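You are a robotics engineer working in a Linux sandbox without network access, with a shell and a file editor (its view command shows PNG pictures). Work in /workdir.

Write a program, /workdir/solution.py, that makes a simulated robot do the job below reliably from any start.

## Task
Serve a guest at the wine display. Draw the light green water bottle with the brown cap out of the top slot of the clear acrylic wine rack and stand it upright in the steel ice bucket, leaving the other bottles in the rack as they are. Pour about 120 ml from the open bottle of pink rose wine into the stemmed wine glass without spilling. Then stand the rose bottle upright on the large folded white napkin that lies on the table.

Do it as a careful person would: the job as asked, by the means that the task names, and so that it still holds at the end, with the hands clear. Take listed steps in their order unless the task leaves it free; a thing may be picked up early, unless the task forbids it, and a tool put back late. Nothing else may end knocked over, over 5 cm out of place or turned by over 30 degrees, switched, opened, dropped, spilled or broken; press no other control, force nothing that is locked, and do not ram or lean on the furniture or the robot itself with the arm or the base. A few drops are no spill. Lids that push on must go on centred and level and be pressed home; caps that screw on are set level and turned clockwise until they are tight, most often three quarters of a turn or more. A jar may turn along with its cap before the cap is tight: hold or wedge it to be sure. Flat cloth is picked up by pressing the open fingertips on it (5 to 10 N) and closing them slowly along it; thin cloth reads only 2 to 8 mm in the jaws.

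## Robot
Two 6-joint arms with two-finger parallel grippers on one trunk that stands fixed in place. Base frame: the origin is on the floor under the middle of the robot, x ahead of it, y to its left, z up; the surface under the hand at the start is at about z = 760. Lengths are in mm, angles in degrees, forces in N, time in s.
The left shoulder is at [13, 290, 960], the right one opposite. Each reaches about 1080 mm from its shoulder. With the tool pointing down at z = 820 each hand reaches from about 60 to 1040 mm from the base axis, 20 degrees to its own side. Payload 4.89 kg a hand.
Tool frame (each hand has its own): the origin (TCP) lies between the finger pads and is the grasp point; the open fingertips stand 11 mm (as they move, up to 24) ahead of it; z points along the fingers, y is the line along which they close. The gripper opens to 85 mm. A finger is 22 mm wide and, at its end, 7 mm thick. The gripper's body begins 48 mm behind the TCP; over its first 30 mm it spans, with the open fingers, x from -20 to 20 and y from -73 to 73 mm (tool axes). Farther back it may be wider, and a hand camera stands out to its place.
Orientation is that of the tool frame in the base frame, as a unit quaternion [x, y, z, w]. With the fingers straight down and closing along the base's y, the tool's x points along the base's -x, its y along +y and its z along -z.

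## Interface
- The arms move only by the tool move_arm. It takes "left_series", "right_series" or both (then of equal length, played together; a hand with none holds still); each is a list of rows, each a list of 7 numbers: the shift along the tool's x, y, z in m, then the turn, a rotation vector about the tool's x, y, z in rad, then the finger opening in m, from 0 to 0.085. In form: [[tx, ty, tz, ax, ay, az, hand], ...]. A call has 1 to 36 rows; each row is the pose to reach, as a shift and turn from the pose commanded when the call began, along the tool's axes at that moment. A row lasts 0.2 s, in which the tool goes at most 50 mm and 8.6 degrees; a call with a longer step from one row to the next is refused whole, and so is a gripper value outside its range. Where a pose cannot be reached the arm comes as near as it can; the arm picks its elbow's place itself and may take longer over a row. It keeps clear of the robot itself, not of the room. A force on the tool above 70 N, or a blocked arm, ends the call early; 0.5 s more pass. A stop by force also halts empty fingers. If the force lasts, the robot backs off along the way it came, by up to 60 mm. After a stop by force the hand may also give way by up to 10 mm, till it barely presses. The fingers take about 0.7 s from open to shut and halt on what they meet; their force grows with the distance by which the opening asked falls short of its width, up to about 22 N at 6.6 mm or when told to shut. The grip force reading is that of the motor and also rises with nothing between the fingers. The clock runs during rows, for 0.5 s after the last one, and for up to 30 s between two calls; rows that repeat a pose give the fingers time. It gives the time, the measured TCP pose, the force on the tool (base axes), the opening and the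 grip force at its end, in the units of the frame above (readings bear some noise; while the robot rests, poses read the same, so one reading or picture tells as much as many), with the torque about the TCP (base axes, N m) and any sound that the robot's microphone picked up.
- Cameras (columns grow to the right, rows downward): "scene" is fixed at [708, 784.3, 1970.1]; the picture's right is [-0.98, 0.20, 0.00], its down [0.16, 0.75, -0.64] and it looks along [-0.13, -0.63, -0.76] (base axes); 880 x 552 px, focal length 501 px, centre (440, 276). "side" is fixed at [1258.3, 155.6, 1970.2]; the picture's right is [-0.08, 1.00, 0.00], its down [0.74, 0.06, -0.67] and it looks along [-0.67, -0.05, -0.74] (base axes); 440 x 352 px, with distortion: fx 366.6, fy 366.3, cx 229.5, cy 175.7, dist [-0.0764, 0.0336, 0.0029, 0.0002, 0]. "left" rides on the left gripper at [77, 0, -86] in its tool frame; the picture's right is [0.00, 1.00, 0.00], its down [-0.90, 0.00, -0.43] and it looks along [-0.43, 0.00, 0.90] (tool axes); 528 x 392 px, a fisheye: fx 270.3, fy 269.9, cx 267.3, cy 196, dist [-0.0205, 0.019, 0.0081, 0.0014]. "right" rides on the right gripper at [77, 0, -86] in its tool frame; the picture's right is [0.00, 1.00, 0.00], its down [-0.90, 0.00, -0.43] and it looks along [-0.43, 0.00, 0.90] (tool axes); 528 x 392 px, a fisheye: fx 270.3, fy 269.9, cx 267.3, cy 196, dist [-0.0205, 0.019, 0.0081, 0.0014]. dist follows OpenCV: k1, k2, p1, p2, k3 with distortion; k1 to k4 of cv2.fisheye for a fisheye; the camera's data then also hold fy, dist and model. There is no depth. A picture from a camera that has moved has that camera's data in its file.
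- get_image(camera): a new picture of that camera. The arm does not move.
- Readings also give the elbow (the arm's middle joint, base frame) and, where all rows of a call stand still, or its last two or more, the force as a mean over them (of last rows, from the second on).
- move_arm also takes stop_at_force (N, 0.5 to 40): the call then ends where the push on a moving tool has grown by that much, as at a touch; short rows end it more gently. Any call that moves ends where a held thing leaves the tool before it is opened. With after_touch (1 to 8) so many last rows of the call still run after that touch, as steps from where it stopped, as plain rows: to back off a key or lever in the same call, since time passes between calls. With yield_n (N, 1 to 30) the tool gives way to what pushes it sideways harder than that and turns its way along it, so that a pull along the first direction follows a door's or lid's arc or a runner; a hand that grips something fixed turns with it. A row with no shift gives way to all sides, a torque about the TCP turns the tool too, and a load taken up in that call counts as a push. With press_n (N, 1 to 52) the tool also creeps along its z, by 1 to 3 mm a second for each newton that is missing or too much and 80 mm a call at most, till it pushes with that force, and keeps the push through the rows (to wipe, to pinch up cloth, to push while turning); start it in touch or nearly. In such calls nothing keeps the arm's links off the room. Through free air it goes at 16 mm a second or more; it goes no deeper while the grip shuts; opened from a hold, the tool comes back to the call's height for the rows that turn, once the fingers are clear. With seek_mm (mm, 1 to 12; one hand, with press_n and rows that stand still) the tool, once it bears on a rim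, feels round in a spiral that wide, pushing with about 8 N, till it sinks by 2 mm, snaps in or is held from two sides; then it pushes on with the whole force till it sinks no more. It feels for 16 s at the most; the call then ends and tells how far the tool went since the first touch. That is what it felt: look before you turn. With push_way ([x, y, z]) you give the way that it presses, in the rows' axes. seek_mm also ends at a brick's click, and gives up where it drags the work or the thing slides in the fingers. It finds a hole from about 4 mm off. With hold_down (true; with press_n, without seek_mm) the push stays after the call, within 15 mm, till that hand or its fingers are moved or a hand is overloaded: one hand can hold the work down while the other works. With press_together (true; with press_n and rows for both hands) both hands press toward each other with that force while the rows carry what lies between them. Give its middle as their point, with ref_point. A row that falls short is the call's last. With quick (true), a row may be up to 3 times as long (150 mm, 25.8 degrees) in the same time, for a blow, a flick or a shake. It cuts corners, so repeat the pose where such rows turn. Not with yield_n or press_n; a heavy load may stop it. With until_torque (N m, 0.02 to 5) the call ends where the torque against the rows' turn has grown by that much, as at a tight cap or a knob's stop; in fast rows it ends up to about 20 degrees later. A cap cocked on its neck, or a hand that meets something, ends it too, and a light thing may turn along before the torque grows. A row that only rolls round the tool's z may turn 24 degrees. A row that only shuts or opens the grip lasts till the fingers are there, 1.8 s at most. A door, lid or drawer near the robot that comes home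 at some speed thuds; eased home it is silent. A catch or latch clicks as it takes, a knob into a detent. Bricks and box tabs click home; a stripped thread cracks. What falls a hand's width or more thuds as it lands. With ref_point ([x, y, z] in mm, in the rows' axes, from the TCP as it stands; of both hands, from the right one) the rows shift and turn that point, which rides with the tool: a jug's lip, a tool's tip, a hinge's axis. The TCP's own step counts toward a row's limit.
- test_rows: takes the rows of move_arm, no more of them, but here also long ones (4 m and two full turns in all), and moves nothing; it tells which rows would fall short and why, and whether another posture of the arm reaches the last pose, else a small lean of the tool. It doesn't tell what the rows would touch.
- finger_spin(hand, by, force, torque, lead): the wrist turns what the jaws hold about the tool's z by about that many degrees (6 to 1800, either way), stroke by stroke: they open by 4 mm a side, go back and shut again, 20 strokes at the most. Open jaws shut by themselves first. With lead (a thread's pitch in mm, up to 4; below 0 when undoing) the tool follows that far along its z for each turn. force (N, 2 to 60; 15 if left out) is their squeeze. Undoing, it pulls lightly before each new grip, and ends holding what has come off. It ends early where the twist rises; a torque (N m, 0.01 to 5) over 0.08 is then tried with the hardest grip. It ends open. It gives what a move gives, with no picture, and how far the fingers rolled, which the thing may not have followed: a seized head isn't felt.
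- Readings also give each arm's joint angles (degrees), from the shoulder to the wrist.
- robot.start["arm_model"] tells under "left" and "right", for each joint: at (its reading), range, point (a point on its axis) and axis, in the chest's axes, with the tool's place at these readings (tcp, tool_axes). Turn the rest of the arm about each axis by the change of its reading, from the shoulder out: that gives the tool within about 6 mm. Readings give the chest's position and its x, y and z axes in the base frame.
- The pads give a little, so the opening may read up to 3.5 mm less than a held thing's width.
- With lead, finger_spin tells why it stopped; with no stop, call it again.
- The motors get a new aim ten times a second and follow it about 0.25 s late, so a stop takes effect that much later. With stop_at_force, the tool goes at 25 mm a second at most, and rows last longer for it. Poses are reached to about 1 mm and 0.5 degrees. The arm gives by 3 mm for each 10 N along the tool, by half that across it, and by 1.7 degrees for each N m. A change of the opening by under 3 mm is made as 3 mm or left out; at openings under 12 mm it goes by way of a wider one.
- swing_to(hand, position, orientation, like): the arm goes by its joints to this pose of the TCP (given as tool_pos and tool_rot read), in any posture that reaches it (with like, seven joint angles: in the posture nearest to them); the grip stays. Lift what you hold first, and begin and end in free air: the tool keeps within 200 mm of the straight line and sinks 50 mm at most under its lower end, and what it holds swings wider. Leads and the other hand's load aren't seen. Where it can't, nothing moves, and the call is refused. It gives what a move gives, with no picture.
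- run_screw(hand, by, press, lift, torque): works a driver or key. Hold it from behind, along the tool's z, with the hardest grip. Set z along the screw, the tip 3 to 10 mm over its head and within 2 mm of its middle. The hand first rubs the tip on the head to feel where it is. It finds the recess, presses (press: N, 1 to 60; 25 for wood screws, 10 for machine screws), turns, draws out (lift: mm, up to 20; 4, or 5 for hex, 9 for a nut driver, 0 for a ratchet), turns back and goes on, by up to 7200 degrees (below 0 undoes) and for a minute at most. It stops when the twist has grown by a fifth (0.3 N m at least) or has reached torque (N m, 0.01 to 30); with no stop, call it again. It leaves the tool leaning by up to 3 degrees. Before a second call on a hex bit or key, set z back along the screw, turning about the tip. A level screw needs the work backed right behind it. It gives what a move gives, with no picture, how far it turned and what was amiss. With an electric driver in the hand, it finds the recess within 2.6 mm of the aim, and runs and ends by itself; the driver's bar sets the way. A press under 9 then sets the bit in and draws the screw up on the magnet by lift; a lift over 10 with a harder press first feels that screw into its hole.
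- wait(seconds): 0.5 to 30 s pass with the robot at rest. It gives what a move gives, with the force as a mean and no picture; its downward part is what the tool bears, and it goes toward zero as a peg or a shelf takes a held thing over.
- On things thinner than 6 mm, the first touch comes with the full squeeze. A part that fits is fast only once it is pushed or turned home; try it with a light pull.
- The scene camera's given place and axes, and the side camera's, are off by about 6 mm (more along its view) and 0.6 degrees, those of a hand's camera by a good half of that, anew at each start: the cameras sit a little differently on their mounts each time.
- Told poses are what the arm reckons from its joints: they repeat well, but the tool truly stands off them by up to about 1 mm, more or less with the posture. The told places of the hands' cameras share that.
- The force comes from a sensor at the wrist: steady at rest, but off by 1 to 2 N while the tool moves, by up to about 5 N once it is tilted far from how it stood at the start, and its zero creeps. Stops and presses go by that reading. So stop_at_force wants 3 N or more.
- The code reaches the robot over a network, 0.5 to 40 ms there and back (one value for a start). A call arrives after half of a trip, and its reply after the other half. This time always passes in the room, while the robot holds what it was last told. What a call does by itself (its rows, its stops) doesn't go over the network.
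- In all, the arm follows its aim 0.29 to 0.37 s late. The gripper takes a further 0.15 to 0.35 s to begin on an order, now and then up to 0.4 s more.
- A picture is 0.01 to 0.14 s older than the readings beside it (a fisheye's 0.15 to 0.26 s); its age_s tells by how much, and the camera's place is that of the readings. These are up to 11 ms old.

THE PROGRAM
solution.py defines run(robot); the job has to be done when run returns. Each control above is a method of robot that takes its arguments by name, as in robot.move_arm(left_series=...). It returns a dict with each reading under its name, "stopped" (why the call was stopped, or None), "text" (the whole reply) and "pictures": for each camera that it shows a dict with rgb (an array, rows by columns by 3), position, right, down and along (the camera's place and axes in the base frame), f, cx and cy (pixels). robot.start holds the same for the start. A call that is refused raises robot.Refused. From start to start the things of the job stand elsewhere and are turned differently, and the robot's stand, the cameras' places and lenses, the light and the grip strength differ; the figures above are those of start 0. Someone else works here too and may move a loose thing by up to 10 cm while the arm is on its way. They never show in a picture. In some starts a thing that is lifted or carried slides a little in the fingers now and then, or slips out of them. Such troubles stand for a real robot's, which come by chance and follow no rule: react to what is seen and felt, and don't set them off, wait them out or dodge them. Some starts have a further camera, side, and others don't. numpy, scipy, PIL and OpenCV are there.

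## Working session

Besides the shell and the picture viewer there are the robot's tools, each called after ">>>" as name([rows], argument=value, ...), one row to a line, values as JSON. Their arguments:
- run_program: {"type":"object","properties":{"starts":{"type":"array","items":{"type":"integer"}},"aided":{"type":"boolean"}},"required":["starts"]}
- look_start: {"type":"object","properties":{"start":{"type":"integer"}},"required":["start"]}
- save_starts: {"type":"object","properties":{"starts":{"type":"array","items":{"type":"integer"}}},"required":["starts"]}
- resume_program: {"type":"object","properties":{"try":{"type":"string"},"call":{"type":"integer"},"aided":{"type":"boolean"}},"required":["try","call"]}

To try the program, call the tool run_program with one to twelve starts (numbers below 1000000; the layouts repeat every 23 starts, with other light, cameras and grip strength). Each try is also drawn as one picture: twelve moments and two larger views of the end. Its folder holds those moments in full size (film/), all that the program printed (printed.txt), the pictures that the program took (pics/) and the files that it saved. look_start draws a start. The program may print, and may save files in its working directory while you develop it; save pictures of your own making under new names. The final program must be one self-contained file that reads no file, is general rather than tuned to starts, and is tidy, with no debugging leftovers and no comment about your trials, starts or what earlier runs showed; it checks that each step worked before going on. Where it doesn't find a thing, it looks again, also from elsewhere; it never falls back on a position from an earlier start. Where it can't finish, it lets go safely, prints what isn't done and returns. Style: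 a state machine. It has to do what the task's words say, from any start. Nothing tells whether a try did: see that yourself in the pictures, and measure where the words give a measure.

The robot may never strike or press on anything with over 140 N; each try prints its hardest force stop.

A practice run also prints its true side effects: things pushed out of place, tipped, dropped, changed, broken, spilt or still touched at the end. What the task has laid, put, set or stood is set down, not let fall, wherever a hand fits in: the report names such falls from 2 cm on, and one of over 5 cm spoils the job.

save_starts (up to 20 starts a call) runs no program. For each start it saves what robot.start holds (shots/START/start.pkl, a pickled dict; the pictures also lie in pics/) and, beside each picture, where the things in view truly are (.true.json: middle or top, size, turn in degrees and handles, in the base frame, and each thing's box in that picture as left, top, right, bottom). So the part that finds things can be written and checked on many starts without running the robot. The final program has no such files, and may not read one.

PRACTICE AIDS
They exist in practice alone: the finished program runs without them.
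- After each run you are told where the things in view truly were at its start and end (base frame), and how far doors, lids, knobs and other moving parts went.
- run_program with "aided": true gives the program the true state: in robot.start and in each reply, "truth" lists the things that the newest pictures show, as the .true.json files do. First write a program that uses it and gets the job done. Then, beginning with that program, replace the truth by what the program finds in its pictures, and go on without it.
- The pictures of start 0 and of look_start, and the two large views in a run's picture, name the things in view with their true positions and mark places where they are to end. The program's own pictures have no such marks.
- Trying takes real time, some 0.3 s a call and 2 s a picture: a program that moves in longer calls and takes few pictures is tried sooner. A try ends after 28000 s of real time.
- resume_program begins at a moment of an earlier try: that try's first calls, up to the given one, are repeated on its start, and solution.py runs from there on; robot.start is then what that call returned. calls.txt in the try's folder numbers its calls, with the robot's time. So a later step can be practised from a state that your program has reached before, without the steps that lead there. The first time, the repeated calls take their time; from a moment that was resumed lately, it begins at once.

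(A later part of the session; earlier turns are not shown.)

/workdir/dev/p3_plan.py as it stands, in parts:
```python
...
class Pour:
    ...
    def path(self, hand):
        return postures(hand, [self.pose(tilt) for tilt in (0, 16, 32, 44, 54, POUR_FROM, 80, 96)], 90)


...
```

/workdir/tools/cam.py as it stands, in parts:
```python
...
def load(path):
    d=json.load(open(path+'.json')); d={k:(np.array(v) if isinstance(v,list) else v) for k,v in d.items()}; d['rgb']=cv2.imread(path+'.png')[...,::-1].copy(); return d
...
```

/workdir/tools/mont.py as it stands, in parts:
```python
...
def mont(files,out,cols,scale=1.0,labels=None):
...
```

View /workdir/v/a.png

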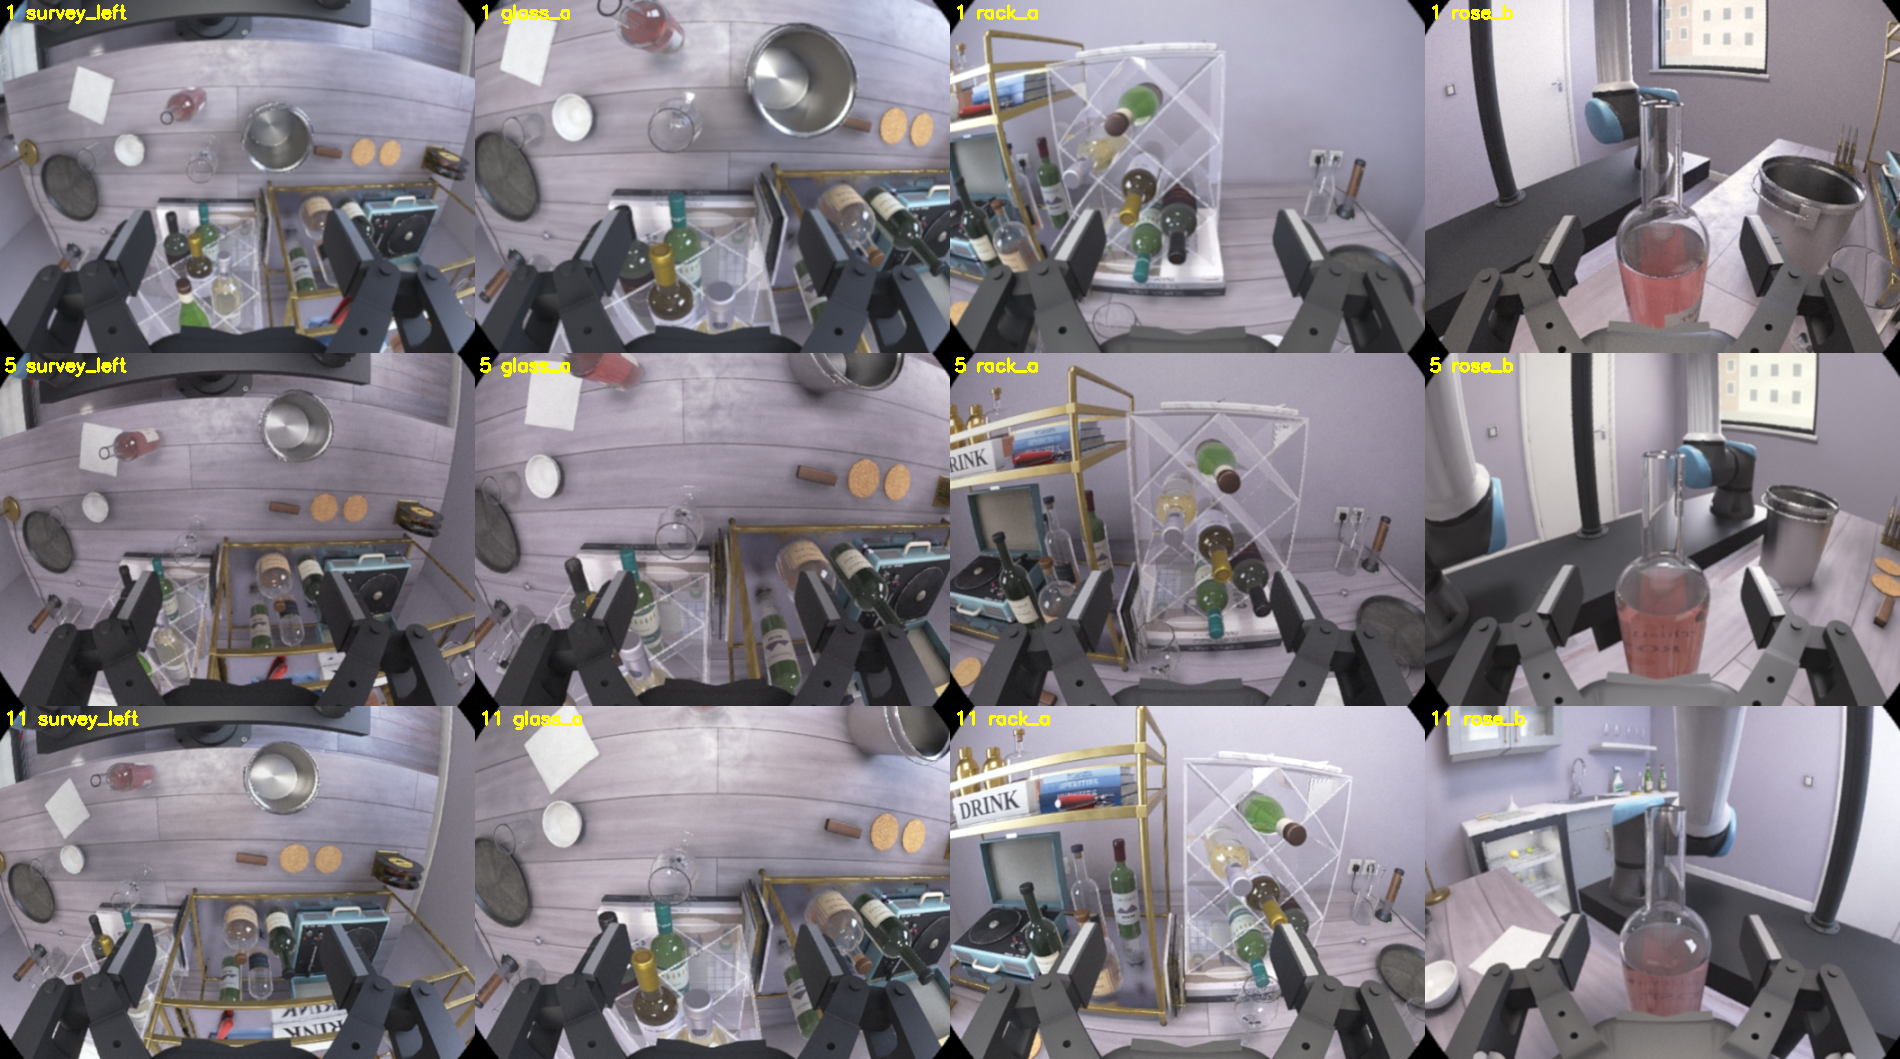

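```bash
cd /workdir && ls . dev tools runs && cat dev/p1_base.py
```

```text
.:
dev
pics
runs
shots
solution.py
start0
tools
v

dev:
d1.py
e1.py
e2.py
e3.py
e4.py
lib.py
p1_base.py
p3_plan.py
p4_rig.py

runs:
003_start15
004_start15
005_start15
006_start15
007_start15
008_start0
008_start1
008_start11
008_start2
008_start3
008_start4
008_start5
008_start7
008_start8
008_start9

tools:
cam.py
dry.py
mont.py
plantest.py
truth.py
"""Serve a guest at the wine display.

The left hand draws the water bottle out of the rack by its neck and stands it in the
ice bucket. One hand then takes the rose bottle by its body and pours, while the other
hand's camera reads the level in the glass, and stands the bottle on the napkin.
Lengths are in mm, angles in degrees, forces in N and volumes in ml.
"""
import itertools
import math

import cv2
import numpy as np
from scipy import ndimage, optimize
from scipy.spatial.transform import Rotation

HANDS = ("left", "right")
AHEAD, LEFT, UP = np.eye(3)
TABLE = 760.0
PORTION = 120.0

# Sizes of the things of the job; heights count from each thing's foot.
WATER_LENGTH, WATER_RADIUS, CAP_RADIUS = 283.0, 39.0, 16.3
BUCKET_HEIGHT, BUCKET_MOUTH, BUCKET_RADIUS, BUCKET_FLOOR = 190.0, 72.0, 86.0, 4.0
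ROSE_HEIGHT, ROSE_RADIUS, ROSE_BORE, ROSE_NECK = 297.0, 38.0, 33.7, 14.0
GLASS_HEIGHT, GLASS_RIM, GLASS_RADIUS = 205.0, 31.3, 41.0
TUMBLER_HEIGHT, TUMBLER_RIM = 92.0, 39.0
NAPKIN_SIDE, NAPKIN_HEIGHT = 162.0, 7.0

WATER_GRIP = 36.0           # the fingers hold the neck this far from the cap's top
ROSE_GRIP = 125.0           # the fingers hold the body this far above its foot
CARRY_HEIGHT = 1225.0       # the held rose bottle clears everything on the table


class Trouble(Exception):
    """A step did not work."""


# ---------------------------------------------------------------- geometry

def unit(v):
    v = np.asarray(v, float)
    return v / np.linalg.norm(v)


def heading(angle):
    return np.array([math.cos(math.radians(angle)), math.sin(math.radians(angle)), 0.0])


def turn(axis, angle):
    return Rotation.from_rotvec(unit(axis) * math.radians(angle)).as_matrix()


def frame(z, x):
    """Tool axes with the fingers along z and the camera toward x."""
    z = unit(z)
    x = unit(x - z * np.dot(x, z))
    return np.column_stack([x, np.cross(z, x), z])


def at(xy, z):
    return np.array([xy[0], xy[1], z], float)


def apart(a, b):
    return math.hypot(a[0] - b[0], a[1] - b[1])


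def between(start, end, count):
    """Poses at even steps after start, up to and including end."""
    spin = Rotation.from_matrix(end[1] @ start[1].T).as_rotvec()
    return [(start[0] + (end[0] - start[0]) * t, Rotation.from_rotvec(spin * t).as_matrix() @ start[1])
            for t in np.arange(1, count + 1) / count]


# ---------------------------------------------------------------- the arms
# The left arm is the mirror image of the right one. Joint vectors leave out the fixed third joint.

ARM_BASE = np.array([60.0, -420.0, 960.0])
UPPER_ARM, FOREARM, SIDEWAYS, WRIST, TOOL = 425.0, 392.0, 134.0, 100.0, 242.0
JOINT_LOW = np.array([-170.0, -95.0, 2.0, -66.0, -170.0, -175.0])
JOINT_HIGH = np.array([170.0, 112.0, 164.0, 273.0, 170.0, 175.0])
MIRROR = {"right": np.ones(3), "left": np.array([1.0, -1.0, 1.0])}
CAMERA_PLACE = np.array([77.0, 0.0, -86.0])
CAMERA_AXES = np.array([[0.0, 1.0, 0.0], [-0.9016, 0.0, -0.4325], [-0.4325, 0.0, 0.9016]])

# Balls (x, y, z, radius in the tool frame) that cover the gripper and what it may hold.
GRIPPER_BALLS = np.array([[0, 0, -150, 45], [0, 0, -110, 44], [0, 0, -78, 36], [-35, 0, -105, 30],
                          [77, 0, -86, 25], [55, 0, -120, 20], [0, 53, -50, 23], [0, -53, -50, 23],
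                          [0, 47, -3, 16], [0, -47, -3, 16]], float)
NO_BALLS = np.zeros((0, 4))
WATER_BALLS = np.array([[0, 0, s - WATER_GRIP, r] for s, r in
                        [(20, 17), (70, 24), (120, 38), (165, 42), (210, 42), (250, 46)]], float)
ROSE_BALLS = np.array([[s - ROSE_GRIP, 0, 0, r] for s, r in
                       [(30, 44), (65, 41), (100, 41), (135, 41), (170, 40), (195, 36),
                        (235, 15), (255, 15), (270, 15), (286, 15)]], float)


def skeleton(joints):
    """Axes and joint places of the right arm for rows of joint angles."""
    pan, lift, elbow, pitch, yaw, roll = np.radians(np.atleast_2d(joints)).T[..., None]
    out = np.cos(pan) * AHEAD + np.sin(pan) * LEFT
    side = np.cos(pan) * LEFT - np.sin(pan) * AHEAD
    bend = ARM_BASE + UPPER_ARM * (np.sin(lift) * out + np.cos(lift) * UP)
    wrist = bend + FOREARM * (np.sin(lift + elbow) * out + np.cos(lift + elbow) * UP)
    slope = lift + elbow - pitch
    link = np.cos(slope) * out - np.sin(slope) * UP
    z = np.cos(yaw) * side - np.sin(yaw) * (np.sin(slope) * out + np.cos(slope) * UP)
    x = -np.cos(roll) * link - np.sin(roll) * np.cross(z, link)
    tcp = wrist + SIDEWAYS * side + WRIST * link + TOOL * z
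    return side, bend, wrist, link, tcp, np.stack([x, np.cross(z, x), z], -1)


def forward(hand, joints):
    *_, tcp, axes = skeleton(joints)
    flip = MIRROR[hand]
    return tcp[0] * flip, axes[0] * np.outer(flip, flip)


def inverse(hand, pose):
    """The postures, at most two, that reach a pose well within the joints' ranges."""
    flip = MIRROR[hand]
    axes = pose[1] * np.outer(flip, flip)
    z = axes[:, 2]
    hub = pose[0] * flip - TOOL * z - ARM_BASE
    span = math.hypot(hub[0], hub[1])
    if span < SIDEWAYS + 20:
        return []
    pan = math.atan2(hub[1], hub[0]) - math.asin(SIDEWAYS / span)
    out = np.array([math.cos(pan), math.sin(pan), 0.0])
    found = []
    for sign in (1, -1):
        yaw = sign * math.acos(min(1.0, max(-1.0, z[1] * out[0] - z[0] * out[1])))
        slope = math.atan2(-sign * (z @ out), -sign * z[2])
        link = math.cos(slope) * out - math.sin(slope) * UP
        far, high = (hub - WRIST * link) @ out, hub[2] - WRIST * link[2]
        cosine = (far ** 2 + high ** 2 - UPPER_ARM ** 2 - FOREARM ** 2) / (2 * UPPER_ARM * FOREARM)
        if abs(cosine) > 0.97:
            continue
        elbow = math.acos(cosine)
        lift = math.atan2(far, high) - math.atan2(FOREARM * math.sin(elbow), UPPER_ARM + FOREARM * cosine)
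        roll = math.atan2(axes[:, 1] @ link, -(axes[:, 0] @ link))
        joints = np.degrees([pan, lift, elbow, lift + elbow - slope, yaw, roll])
        joints[3] = (joints[3] + 76.5) % 360 - 76.5
        if np.all(joints > JOINT_LOW + 3) and np.all(joints < JOINT_HIGH - 3):
            found.append(joints)
    return found


def wrist_slope(joints):
    """0 where the wrist's link points outward (tool down), 90 where it hangs down (tool level)."""
    return joints[1] + joints[2] - joints[3]


def posture(hand, pose, slope):
    """The posture for a pose whose wrist slope is near the given one, or None."""
    near = [q for q in inverse(hand, pose) if abs(wrist_slope(q) - slope) < 89]
    return near[0] if near else None


def postures(hand, poses, slope):
    """Postures along a path that keeps off the wrist's singular line, or None."""
    path = []
    for pose in poses:
        joints = posture(hand, pose, slope)
        if joints is None or abs(joints[4]) < 10 or (path and joints[4] * path[0][4] < 0):
            return None
        path.append(joints)


SHOULDER_BALLS, FOREARM_BALLS = 7, 7


def arm_balls(hand, joints, load=NO_BALLS):
    """Centres (postures, balls, 3) and radii of balls that cover an arm and its load."""
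    side, bend, wrist, link, tcp, axes = skeleton(joints)
    hub = wrist + SIDEWAYS * side
    parts = [(ARM_BASE + 0 * side, 68)]
    parts += [(ARM_BASE + (bend - ARM_BASE) * t + 138 * side, 62) for t in np.linspace(0, 1, SHOULDER_BALLS - 1)]
    parts += [(bend + (wrist - bend) * t + 7 * side, 62 if t == 0 else 46) for t in np.linspace(0, 1, FOREARM_BALLS)]
    parts += [(wrist + 70 * side, 45), (hub - 15 * link, 46), (hub + 50 * link, 44),
              (hub + WRIST * link - 15 * axes[..., 2], 46), (hub + WRIST * link + 45 * axes[..., 2], 44)]
    held = np.vstack([GRIPPER_BALLS, load * np.append(MIRROR[hand], 1)])
    centres = np.concatenate([np.stack([p for p, _ in parts], 1),
                              tcp[:, None] + np.einsum("nij,kj->nki", axes, held[:, :3])], 1)
    return centres * MIRROR[hand], np.append([r for _, r in parts], held[:, 3])


# ---------------------------------------------------------------- free space

class Space:
    """Obstacles as upright cylinders (x, y, radius, top), boxes and balls."""

    def __init__(self):
        self.cylinders = [(-70, 0, 45, 1500), (60, 420, 78, 1000), (60, -420, 78, 1000)]
        self.boxes = [((-120, -540, 0), (185, 540, 797)), ((185, -2000, 0), (2000, 2000, TABLE + 42)),
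                      ((-2000, -2000, 0), (2000, -780, 1500))]
        self.balls = np.array([[-45.0, 0.0, 1545.0, 115.0]])

    def add_balls(self, centres, radii):
        radii = np.broadcast_to(radii, centres.shape[:-1])
        self.balls = np.vstack([self.balls, np.column_stack([centres.reshape(-1, 3), radii.ravel()])])
        return self

    def distance(self, points):
        gaps = [(np.linalg.norm(points[..., None, :] - self.balls[:, :3], axis=-1) - self.balls[:, 3]).min(-1)]
        for x, y, radius, top in self.cylinders:
            aside, above = np.hypot(points[..., 0] - x, points[..., 1] - y) - radius, points[..., 2] - top
            gaps.append(np.hypot(np.maximum(aside, 0), np.maximum(above, 0)) + np.minimum(np.maximum(aside, above), 0))
        for low, high in self.boxes:
            beyond = np.maximum(np.subtract(low, points), points - high)
            gaps.append(np.linalg.norm(np.maximum(beyond, 0), axis=-1) + np.minimum(beyond.max(-1), 0))
        return np.min(gaps, 0)

    def clearance(self, hand, joints, load=NO_BALLS, standing=False):
        """The least gap of an arm, in these postures, to the obstacles and to itself.

        A load that is standing is about to be lifted or set down and is left out.
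        """
        centres, radii = arm_balls(hand, joints, NO_BALLS if standing else load)
        least = (self.distance(centres[:, 3:]) - radii[3:]).min()
        wrist = SHOULDER_BALLS + FOREARM_BALLS
        for near, far in ((slice(0, SHOULDER_BALLS), slice(wrist - 1, None)),
                          (slice(SHOULDER_BALLS, wrist - 2), slice(wrist + 5, None))):
            gaps = np.linalg.norm(centres[:, near, None] - centres[:, None, far], axis=-1)
            least = min(least, (gaps - radii[near, None] - radii[far]).min())
        return float(least)

    def swing_clearance(self, hand, start, end, load=NO_BALLS):
        count = 2 + int(np.abs(end - start).max() / 4)
        return self.clearance(hand, np.linspace(start, end, count), load)
```

```bash
cd /workdir && cat dev/p3_plan.py dev/p4_rig.py dev/d1.py
```

```text
# ---------------------------------------------------------------- plans

STANDOFF = 62.0             # the open fingertips are clear of the rose bottle this far back
ENOUGH_ROOM = 45.0
LEAST_ROOM = 6.0
POUR_FROM = 64.0            # beyond this tilt the bottle turns about its lip


def other(hand):
    return "left" if hand == "right" else "right"


def comfort(path):
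    """A small bonus for postures far from a folded elbow and from the singular wrist."""
    return (-0.5 * max(0.0, path[:, 2].max() - 145) - 0.4 * max(0.0, 25 - np.abs(path[:, 4]).min())
            - 0.3 * max(0.0, np.abs(path[:, 4]).max() - 140))


def side_poses(spot, angle, foot=TABLE):
    """Poses for a side grip on the rose bottle: above the standoff, standoff, grip, lifted."""
    axes = frame(heading(angle), UP)
    grip = at(spot, foot + ROSE_GRIP)
    back = grip - STANDOFF * axes[:, 2]
    return [(at(back, CARRY_HEIGHT), axes), (back, axes), (grip, axes), (at(spot, CARRY_HEIGHT), axes)]


def plan_side_grip(space, hand, spot, prefer=None):
    """The best (merit, heading) from which a hand takes or leaves the rose bottle at a spot."""
    options = []
    for angle in range(-180, 180, 5):
        above, back, grip, lifted = side_poses(spot, angle)
        path = postures(hand, [above] + between(above, back, 6) + [grip] + between(grip, lifted, 6), 90)
        if path is None:
            continue
        room = space.clearance(hand, path)
        if room >= LEAST_ROOM:
            detour = 0 if prefer is None else abs((angle - prefer + 180) % 360 - 180)
            options.append((min(room, ENOUGH_ROOM) + comfort(path) - 0.05 * detour, angle))
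    return max(options, default=None)


class Pour:
    """The rose bottle's way from upright to pouring, by a roll of the wrist."""

    def __init__(self, glass, angle, way, reach=ROSE_HEIGHT - ROSE_GRIP):
        self.glass, self.angle, self.way, self.reach = np.array(glass), angle, way, reach
        self.upright = frame(heading(angle), UP)
        self.toward = way * np.cross(heading(angle), UP)

    def lip(self, tilt):
        return at(self.glass, TABLE + GLASS_HEIGHT + 19 + 0.45 * max(0.0, 85 - tilt)) - 5 * self.toward

    def pose(self, tilt):
        axes = turn(heading(self.angle), self.way * tilt) @ self.upright
        if tilt < POUR_FROM:
            place = self.pose(POUR_FROM)[0]
            return at(place, place[2] + (CARRY_HEIGHT - place[2]) * (1 - tilt / POUR_FROM)), axes
        lip = self.reach * AHEAD + ROSE_NECK * (self.upright.T @ self.toward)
        return self.lip(tilt) - axes @ lip, axes

    def path(self, hand):
        return postures(hand, [self.pose(tilt) for tilt in (0, 16, 32, 44, 54, POUR_FROM, 80, 96)], 90)


def plan_pours(space, hand, glass, prefer=None):
    """Ways to pour into the glass as (merit, Pour), the best first."""
    options = []
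    for angle, way in itertools.product(range(-180, 180, 6), (1, -1)):
        pour = Pour(glass, angle, way)
        path = pour.path(hand)
        if path is None:
            continue
        room = space.clearance(hand, path, ROSE_BALLS)
        if room >= LEAST_ROOM:
            detour = 0 if prefer is None else abs((angle - prefer + 180) % 360 - 180)
            options.append((min(room, ENOUGH_ROOM) + comfort(path) - 0.03 * detour, pour))
    return sorted(options, key=lambda option: -option[0])


def camera_pose(target, bearing, elevation, distance, roll=0.0, raised=0.0):
    """The tool pose whose camera sees the target, raised degrees above the picture's middle."""
    back = math.cos(math.radians(elevation)) * heading(bearing) + math.sin(math.radians(elevation)) * UP
    right = heading(bearing + 90)
    axes = turn(back, roll) @ np.column_stack([right, np.cross(-back, right), -back])
    axes = axes @ turn(AHEAD, -raised) @ CAMERA_AXES
    return target + distance * back - axes @ CAMERA_PLACE, axes


def plan_watch(space, hand, pour, pour_balls):
    """The best (merit, posture) from which a hand's camera sees the wine rise in the glass."""
    bowl = at(pour.glass, TABLE + 140)
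    blocking = Space().add_balls(*pour_balls)
    blocking.cylinders += space.cylinders
    blocking.boxes += space.boxes[3:]
    crowded = Space().add_balls(*pour_balls)
    crowded.balls = np.vstack([crowded.balls, space.balls])
    crowded.cylinders, crowded.boxes = space.cylinders + [(*pour.glass, GLASS_RADIUS, TABLE + GLASS_HEIGHT)], space.boxes
    options = []
    for bearing, elevation in itertools.product(range(0, 360, 15), (24, 32, 40, 48)):
        back = unit(camera_pose(bowl, bearing, elevation, 1000)[0] - bowl)
        sight = blocking.distance(bowl + np.outer(np.arange(90, 330, 30), back)).min()
        across = abs(float(heading(bearing) @ pour.toward))
        if sight < 45 or across > 0.87:
            continue
        for distance, roll in itertools.product((250, 320, 400), (0, 60, -60)):
            for joints in inverse(hand, camera_pose(bowl, bearing, elevation, distance, roll)):
                room = crowded.clearance(hand, joints) if abs(wrist_slope(joints)) < 120 else 0
                if room >= 25:
                    options.append((min(room, 60) + 0.5 * min(sight, 70) - 0.12 * distance - 0.9 * elevation
                                    - 15 * across - 0.03 * abs(roll), joints))
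    return max(options, key=lambda option: option[0], default=None)


def plan_swing(space, hand, start, goal, load=NO_BALLS):
    """Postures to pass through from start to goal. A load keeps its attitude on the way."""
    need = min(30.0, 0.8 * space.clearance(hand, np.array([start, goal]), load))

    def free(route):
        return all(space.swing_clearance(hand, a, b, load) >= need for a, b in zip([start] + route, route))

    def shifted(joints, shift):
        place, axes = forward(hand, joints)
        return posture(hand, (place + shift, axes), wrist_slope(joints))

    if free([goal]):
        return [goal]
    random = np.random.default_rng(0)
    for attempt in range(600):
        spread = min(1.0, 0.2 + attempt / 150)
        shifts = random.uniform((-250, -200, 0), (100, 200, 400), (2, 3)) * spread
        ends = [start, goal] if attempt % 2 else [start + (goal - start) * random.uniform(0, 1)]
        route = [shifted(joints, shift) for joints, shift in zip(ends, shifts)]
        if all(joints is not None for joints in route) and free(route + [goal]):
            return route + [goal]
    raise Trouble(f"there is no free way for the {hand} arm")


# ---------------------------------------------------------------- the robot

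OPEN, SHUT = 85.0, 0.0
SWING_PIECE = 60.0          # longer swings are split, so that they keep to the planned way


class Rig:
    """The robot's controls in the base frame, with the poses last commanded."""

    def __init__(self, robot):
        self.robot = robot
        self.reading = robot.start
        self.aim = {hand: self.pose(hand) for hand in HANDS}
        self.opening = {hand: OPEN for hand in HANDS}
        self.load = {hand: NO_BALLS for hand in HANDS}
        self.camera_shift = {hand: np.zeros(3) for hand in HANDS}

    def pose(self, hand):
        return (np.array(self.reading[hand + "_tool_pos"], float),
                Rotation.from_quat(self.reading[hand + "_tool_rot"]).as_matrix())

    def joints(self, hand):
        return np.delete(np.array(self.reading[hand + "_joint angles"], float), 2)

    def width(self, hand):
        return self.reading[hand + "_gripper_width"]

    def wait(self, seconds):
        self.reading = self.robot.wait(seconds=seconds)

    def feel(self, hand, seconds=0.5):
        """The mean force and torque on a resting hand."""
        self.wait(seconds)
        return np.array(self.reading[hand + "_force"]), np.array(self.reading[hand + "_wrist_torque"])

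    def look(self, hand):
        picture = self.robot.get_image(camera=hand)["pictures"][hand]
        return View(picture, self.pose(hand), self.camera_shift[hand])

    def follow(self, hand, poses, **options):
        """Runs through poses, one row each. Returns why the arm stopped early, or None."""
        for first in range(0, len(poses), 36):
            place, axes = self.aim[hand]
            sag = self.pose(hand)[0] - place
            part = poses[first:first + 36]
            rows = [[*(axes.T @ (p - place) / 1000).tolist(), *Rotation.from_matrix(axes.T @ r).as_rotvec().tolist(),
                     self.opening[hand] / 1000] for p, r in part]
            self.reading = self.robot.move_arm(**{hand + "_series": rows}, **options)
            self.aim[hand] = part[-1]
            if self.reading["stopped"]:
                self.aim[hand] = (self.pose(hand)[0] - sag, part[-1][1])
                return self.reading["stopped"]
            if np.linalg.norm(self.pose(hand)[0] - part[-1][0]) > 12:
                self.aim[hand] = self.pose(hand)
                return "fell short"
        return None

    def slide(self, hand, place, axes=None, step=30.0, **options):
        """A straight move. Returns why the arm stopped early, or None."""
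        start = self.aim[hand]
        end = (np.asarray(place, float), start[1] if axes is None else axes)
        angle = math.degrees(Rotation.from_matrix(end[1] @ start[1].T).magnitude())
        count = max(1, math.ceil(np.linalg.norm(end[0] - start[0]) / step), math.ceil(angle / 7))
        return self.follow(hand, between(start, end, count), **options)

    def move(self, hand, place, axes=None, step=30.0):
        """A straight move that has to arrive."""
        stopped = self.slide(hand, place, axes, step)
        if stopped:
            raise Trouble(f"the {hand} arm was stopped: {stopped}")

    def grip(self, hand, opening):
        self.opening[hand] = opening
        self.follow(hand, [self.aim[hand]] * 2)

    def swing(self, hand, goal):
        """A move by the joints, straight in joint space."""
        start = self.joints(hand)
        pieces = math.ceil(np.abs(goal - start).max() / SWING_PIECE)
        for piece in range(1, pieces + 1):
            joints = start + (goal - start) * piece / pieces
            if piece < pieces and abs(joints[4]) < 6:
                joints[4] = math.copysign(6, joints[4])
            place, axes = forward(hand, joints)
            self.reading = self.robot.swing_to(hand=hand, position=place.tolist(), like=np.insert(joints, 2, 0).tolist(),
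                                               orientation=Rotation.from_matrix(axes).as_quat().tolist())
            self.aim[hand] = (place, axes)
            if self.reading["stopped"] or np.linalg.norm(self.pose(hand)[0] - place) > 15:
                self.aim[hand] = self.pose(hand)
                raise Trouble(f"the {hand} arm did not finish a swing: {self.reading['stopped']}")

    def balls(self, hand):
        return arm_balls(hand, self.joints(hand), self.load[hand])

    def travel(self, space, hand, goal):
        """Swings to a posture round the obstacles."""
        if goal is None:
            raise Trouble(f"the {hand} arm cannot reach its goal")
        for joints in plan_swing(space, hand, self.joints(hand), goal, self.load[hand]):
            self.swing(hand, joints)

import pickle,time
np.set_printoptions(precision=1,suppress=True,linewidth=200)
DOWN = frame(-UP, -AHEAD)
def run(robot):
    t0=time.time()
    rig=Rig(robot); T={}; shots={}
    def note(r):
        for t in r.get('truth') or []:
            c=t.get('centre') or t.get('top'); n=t['name']
            if n in ('mineral water bottle','rose wine bottle','wine bucket','wine glass','folded napkin','tumbler','dip dish'):
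                if n in T and np.abs(np.subtract(T[n],c)).max()>3: print('MOVED',n,T[n],c,rig.reading['clock'])
                T[n]=np.array(c)
    note(robot.start)
    def pic(h,name):
        r=robot.get_image(camera=h); note(r); shots[name]=(r['pictures'][h],rig.pose(h),dict(T)); pickle.dump(shots,open('shots.pkl','wb'))
    def space(h,rose=True):
        s=Space(); w=T['mineral water bottle']; cx,cy=w[0]-143,w[1]
        s.boxes+=[((cx-14,cy-200,0),(2000,cy+200,1335)),((cx-8,cy+195,0),(2000,2000,1620))]
        s.cylinders+=[(*T['wine bucket'][:2],86,950),(w[0]-266,w[1]-407,42,852),(*T['wine glass'][:2],41,965)]
        if rose: s.cylinders+=[(*T['rose wine bottle'][:2],38,985),(*T['rose wine bottle'][:2],16,1057)]
        return s.add_balls(*rig.balls(other(h)))
    def go(h,p,R,slope): rig.travel(space(h),h,posture(h,(np.array(p,float),R),slope))
    for h in HANDS: go(h,np.array([400,-160,1420])*MIRROR[h],DOWN,0)
    for h in HANDS: pic(h,'survey_'+h)
    go('right',[380,-450,1400],DOWN,0); pic('right','park_right')
    g=T['wine glass']
    go('left',[min(g[0]-10,T['mineral water bottle'][0]-280),g[1]+60,1200],DOWN,0); pic('left','glass_a')
    go('left',[480,-50,1202],frame(AHEAD,UP),90); pic('left','rack_a')
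    w=T['mineral water bottle']; R=frame(AHEAD,-LEFT)
    rig.move('left',[w[0]-143-110,w[1],1202],R); pic('left','rack_b')
    rig.move('left',[w[0]-143-45,w[1],1202],R); pic('left','rack_c')
    rig.move('left',[w[0]-143-150,w[1],1260],R)
    go('left',[400,250,1420],DOWN,0)
    r=T['rose wine bottle']
    for h in ('right','left'):
        s=space(h,False); s.balls=Space().balls; gp=plan_side_grip(s,h,r)
        if gp: break
    print(h,gp)
    if h=='right':
        above,back,grip,_=side_poses(r,gp[1])
        go(h,*above,90); pic('left','watch_a')
        rig.move(h,at(back[0],1100)); pic(h,'rose_a')
        rig.move(h,at(back[0],1000)); pic(h,'rose_b')
        r=T['rose wine bottle']; above,back,grip,_=side_poses(r,gp[1])
        rig.move(h,back[0]); pic(h,'rose_c')
        rig.move(h,grip[0]); pic(h,'rose_d')
        rig.move(h,back[0]); rig.move(h,above[0])
        go(h,[450,-100,1250],frame(heading(60),UP),90)
        for a in (75,90,105,120): rig.move(h,[450,-100,1250],frame(heading(a),UP)); print(a,rig.joints(h))
        for x in (400,350,300): rig.move(h,[x,-100,1250],frame(heading(90),UP)); print(x,rig.joints(h))
        rig.move(h,[400,-44,1250],frame(heading(90),UP)); print(rig.joints(h))
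        rig.move(h,[400,-44,1150],frame(heading(90),UP)); print(rig.joints(h))
    print('wall',time.time()-t0)
```

```bash
cd /workdir && cat tools/cam.py tools/mont.py tools/truth.py tools/dry.py tools/plantest.py; nproc; free -g
```

```text
import numpy as np,cv2,json,pickle
def load(path):
    d=json.load(open(path+'.json')); d={k:(np.array(v) if isinstance(v,list) else v) for k,v in d.items()}; d['rgb']=cv2.imread(path+'.png')[...,::-1].copy(); return d
def proj(p,P):
    P=np.asarray(P,float); q=(P-p['position'])@np.array([p['right'],p['down'],p['along']]).T
    if p.get('model')=='fisheye':
        r=np.hypot(q[...,0],q[...,1])+1e-9; t=np.arctan2(r,q[...,2]); k=p['dist']; s=t*(1+k[0]*t**2+k[1]*t**4+k[2]*t**6+k[3]*t**8)/r
    else: s=1/q[...,2]
    return np.stack([p['cx']+p['f']*q[...,0]*s,p['cy']+p.get('fy',p['f'])*q[...,1]*s],-1)
def ray(p,uv):
    x=(uv[0]-p['cx'])/p['f'];y=(uv[1]-p['cy'])/p.get('fy',p['f'])
    if p.get('model')=='fisheye':
        td=np.hypot(x,y);t=td;k=p['dist']
        for _ in range(20): t=td/(1+k[0]*t**2+k[1]*t**4+k[2]*t**6+k[3]*t**8)
        d=np.array([x/td*np.sin(t),y/td*np.sin(t),np.cos(t)])
    else: d=np.array([x,y,1])
    return d@np.array([p['right'],p['down'],p['along']])
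def hit(p,uv,axis,val):
    d=ray(p,uv); return p['position']+d*(val-p['position'][axis])/d[axis]
def warp(p,P):
    uv=proj(p,P).astype(np.float32); return cv2.remap(p['rgb'],uv[...,0],uv[...,1],cv2.INTER_CUBIC)
def plane(p,c,u,v,nu,nv,s):
    a=(np.arange(nu)-nu/2)*s;b=(np.arange(nv)-nv/2)*s
    return warp(p,np.array(c,float)+a[None,:,None]*np.array(u)+b[:,None,None]*np.array(v))[...,::-1].copy()
def grid(im,s,step=10):
    h,w=im.shape[:2]; o=im.copy()
    for k in range(-40,41):
        x=int(round(w/2+k*step/s));y=int(round(h/2+k*step/s));c=(0,255,255) if k%5==0 else (0,200,0)
        cv2.line(o,(x,0),(x,h),c,1);cv2.line(o,(0,y),(w,y),c,1)
    return cv2.addWeighted(im,0.75,o,0.25,0)
import sys,cv2,numpy as np
def mont(files,out,cols,scale=1.0,labels=None):
    ims=[]
    for i,f in enumerate(files):
        im=cv2.imread(f) if isinstance(f,str) else f.copy()
        if im is None: continue
        im=cv2.resize(im,None,fx=scale,fy=scale,interpolation=cv2.INTER_AREA if scale<1 else cv2.INTER_CUBIC)
        if labels: cv2.putText(im,str(labels[i]),(4,18),cv2.FONT_HERSHEY_SIMPLEX,0.6,(0,255,255),2)
        ims.append(im)
    h=max(i.shape[0] for i in ims); w=max(i.shape[1] for i in ims)
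    rows=(len(ims)+cols-1)//cols
    M=np.zeros((rows*h,cols*w,3),np.uint8)
    for k,im in enumerate(ims): M[k//cols*h:k//cols*h+im.shape[0],k%cols*w:k%cols*w+im.shape[1]]=im
    cv2.imwrite(out,M)
import json,glob,pickle,sys
def truth(s):
    d={}
    for f in glob.glob(f'/workdir/shots/{s}/pics/*.true.json'):
        for t in json.load(open(f))['things']: d[t['name']]=t
    return d
if __name__=='__main__':
  for s in range(40):
    d=truth(s); st=pickle.load(open(f'/workdir/shots/{s}/start.pkl','rb'))
    print(s,list(st['pictures']),st['left_tool_pos'],st['right_tool_pos'],st['chest position'], st['pictures']['scene']['position'])
    for n,t in sorted(d.items()): print('    ',n,{k:v for k,v in t.items() if k not in('name','box','handles')})
import sys,pickle,numpy as np,runpy
sys.path.insert(0,'/workdir/tools')
from truth import truth
exec(open('/workdir/dev/lib.py').read())
class Mock:
    class Refused(Exception): pass
    def __init__(s,n):
        s.start=pickle.load(open(f'/workdir/shots/{n}/start.pkl','rb')); s.start['truth']=list(truth(n).values()); s.L=dict(s.start)
        s.Q={h:np.delete(s.L[h+'_joint angles'],2) for h in('left','right')}
    def out(s):
        for h,q in s.Q.items():
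            p,R=fk(h,q); s.L[h+'_tool_pos']=p.tolist(); s.L[h+'_tool_rot']=Rot.from_matrix(R).as_quat().tolist(); s.L[h+'_joint angles']=np.insert(q,2,0).tolist()
        return dict(s.L)
    def move_arm(s,**k):
        for h in s.Q:
            if h+'_series' in k:
                p0,R0=fk(h,s.Q[h])
                for r in k[h+'_series']:
                    p=p0+R0@r[:3]*1000; R=R0@Rot.from_rotvec(r[3:6]).as_matrix(); sol=ik(h,p,R)
                    assert sol,('no ik',p,R)
                    q=min(sol,key=lambda q:abs(q-s.Q[h]).sum())
                    if abs(q-s.Q[h]).max()>25: print('JUMP',s.Q[h],q)
                    s.Q[h]=q
        return s.out()
    def swing_to(s,hand,position,orientation,like): s.Q[hand]=np.delete(like,2); return s.out()
    def wait(s,seconds): return s.out()
    def get_image(s,camera): return s.out()
import os; os.makedirs('/tmp/dry',exist_ok=True); os.chdir('/tmp/dry')
for n in sys.argv[1:]: print('--',n); runpy.run_path('/workdir/solution.py')['run'](Mock(int(n)))
import sys,time; sys.path.insert(0,'/workdir/tools')
from truth import truth
exec(open('/workdir/dev/p1_base.py').read()); exec(open('/workdir/dev/p3_plan.py').read())
def space_for(w,bucket,glass,rose):
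    s=Space(); cx,cy=w[0]-143,w[1]
    s.boxes+=[((cx-14,cy-200,0),(2000,cy+200,1335)),((cx-8,cy+195,0),(2000,2000,1620))]
    s.cylinders+=[(*bucket,86,950),(*bucket,34,1000),(*bucket,22,1047),(w[0]-266,w[1]-407,42,852)]
    if glass is not None: s.cylinders.append((*glass,41,965))
    if rose is not None: s.cylinders+=[(*rose,38,985),(*rose,16,1057)]
    return s
rng=np.random.default_rng(1)
for n in [*range(21),22]:
  for rep in range(int(sys.argv[1])):
    d=truth(n); w,r,b,g,k=[np.array((d[x].get('centre') or d[x].get('top'))[:2]) for x in ['mineral water bottle','rose wine bottle','wine bucket','wine glass','folded napkin']]
    if rep:
        while True:
            th=[r.copy(),b.copy(),g.copy(),k.copy()]; i=rng.integers(4); th[i]+=heading(rng.uniform(0,360))[:2]*rng.uniform(40,100); R=[38,86,41,100]
            if all(apart(th[i],th[j])>R[i]+R[j]+5 for j in range(4) if j!=i) and th[i][0]-R[i]>w[0]-620 and th[i][0]+R[i]<w[0]-143: break
        r,b,g,k=th
    t=time.time(); out=[]
    for h in ('right','left'):
        gp=plan_side_grip(space_for(w,b,g,None),h,r); pp=plan_pours(space_for(w,b,None,None),h,g); kp=plan_side_grip(space_for(w,b,g,None),h,k); wp=None
        for m,p in pp[:1]:
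            wp=plan_watch(space_for(w,b,None,None),other(h),p,arm_balls(h,p.path(h)[2:],ROSE_BALLS))
        out.append((h[0],gp and (round(gp[0]),gp[1]),pp and (round(pp[0][0]),pp[0][1].angle,pp[0][1].way),kp and (round(kp[0]),kp[1]),wp and (round(wp[0]),wp[1].round().astype(int).tolist())))
        if gp and pp and kp and wp: break
    if rep==0 or len(out)>1: print(n,rep,out,round(time.time()-t,1), (r.round(),b.round(),g.round(),k.round()) if len(out)>1 else '')
2
               total        used        free      shared  buff/cache   available
Mem:               3           0           3           0           0           3
Swap:              0           0           0
```

```bash
cd /workdir && python3 -c "
import sys; sys.path.insert(0,'tools')
from mont import mont
import pickle
ims=[];lab=[]
for s in (0,2,4,7):
    d=pickle.load(open(f'runs/008_start{s}/shots.pkl','rb'))
    for n in ('survey_left','survey_right','rack_a'):
        ims.append(d[n][0]['rgb'][...,::-1]); lab.append(f'{s} {n}')
mont(ims,'v/a.png',3,1.0,lab)
print({k:(v if k!='rgb' else v.shape) for k,v in d['survey_left'][0].items()})
"
cat runs/008_start0/calls.txt | head -40
```

```text
{'position': array([ 322.7,  160.3, 1506.5]), 'right': array([ 9.e-04,  1.e+00, -1.e-03]), 'down': array([ 9.015e-01, -4.000e-04,  4.327e-01]), 'along': array([ 0.4327, -0.0012, -0.9015]), 'f': 270.3, 'cx': 267.3, 'cy': 196.0, 'fy': 269.9, 'dist': array([-0.0205,  0.019 ,  0.0081,  0.0014]), 'model': 'fisheye', 'age_s': 0.182, 'rgb': (392, 528, 3)}
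1 1.2 s swing_to
2 2.5 s swing_to
3 2.5 s get_image
4 2.5 s get_image
5 4.2 s swing_to
6 4.3 s get_image
7 5.8 s swing_to
8 5.8 s get_image
9 7.7 s swing_to
10 9.7 s swing_to
11 11.6 s swing_to
12 13.6 s swing_to
13 13.6 s get_image
14 16.8 s move_arm
15 16.8 s get_image
16 18.1 s move_arm
17 18.1 s get_image
18 19.5 s move_arm
19 21.4 s swing_to
20 23.3 s swing_to
21 25.2 s swing_to
22 27.1 s swing_to
23 29.1 s swing_to
24 31.0 s swing_to
25 32.9 s swing_to
26 32.9 s get_image
27 34.5 s move_arm
28 34.5 s get_image
29 35.9 s move_arm
30 35.9 s get_image
31 37.4 s move_arm
32 37.4 s get_image
33 38.6 s move_arm
34 38.6 s get_image
35 39.8 s move_arm
36 42.9 s move_arm
37 44.7 s swing_to
38 46.0 s move_arm
39 47.2 s move_arm
40 48.4 s move_arm
```

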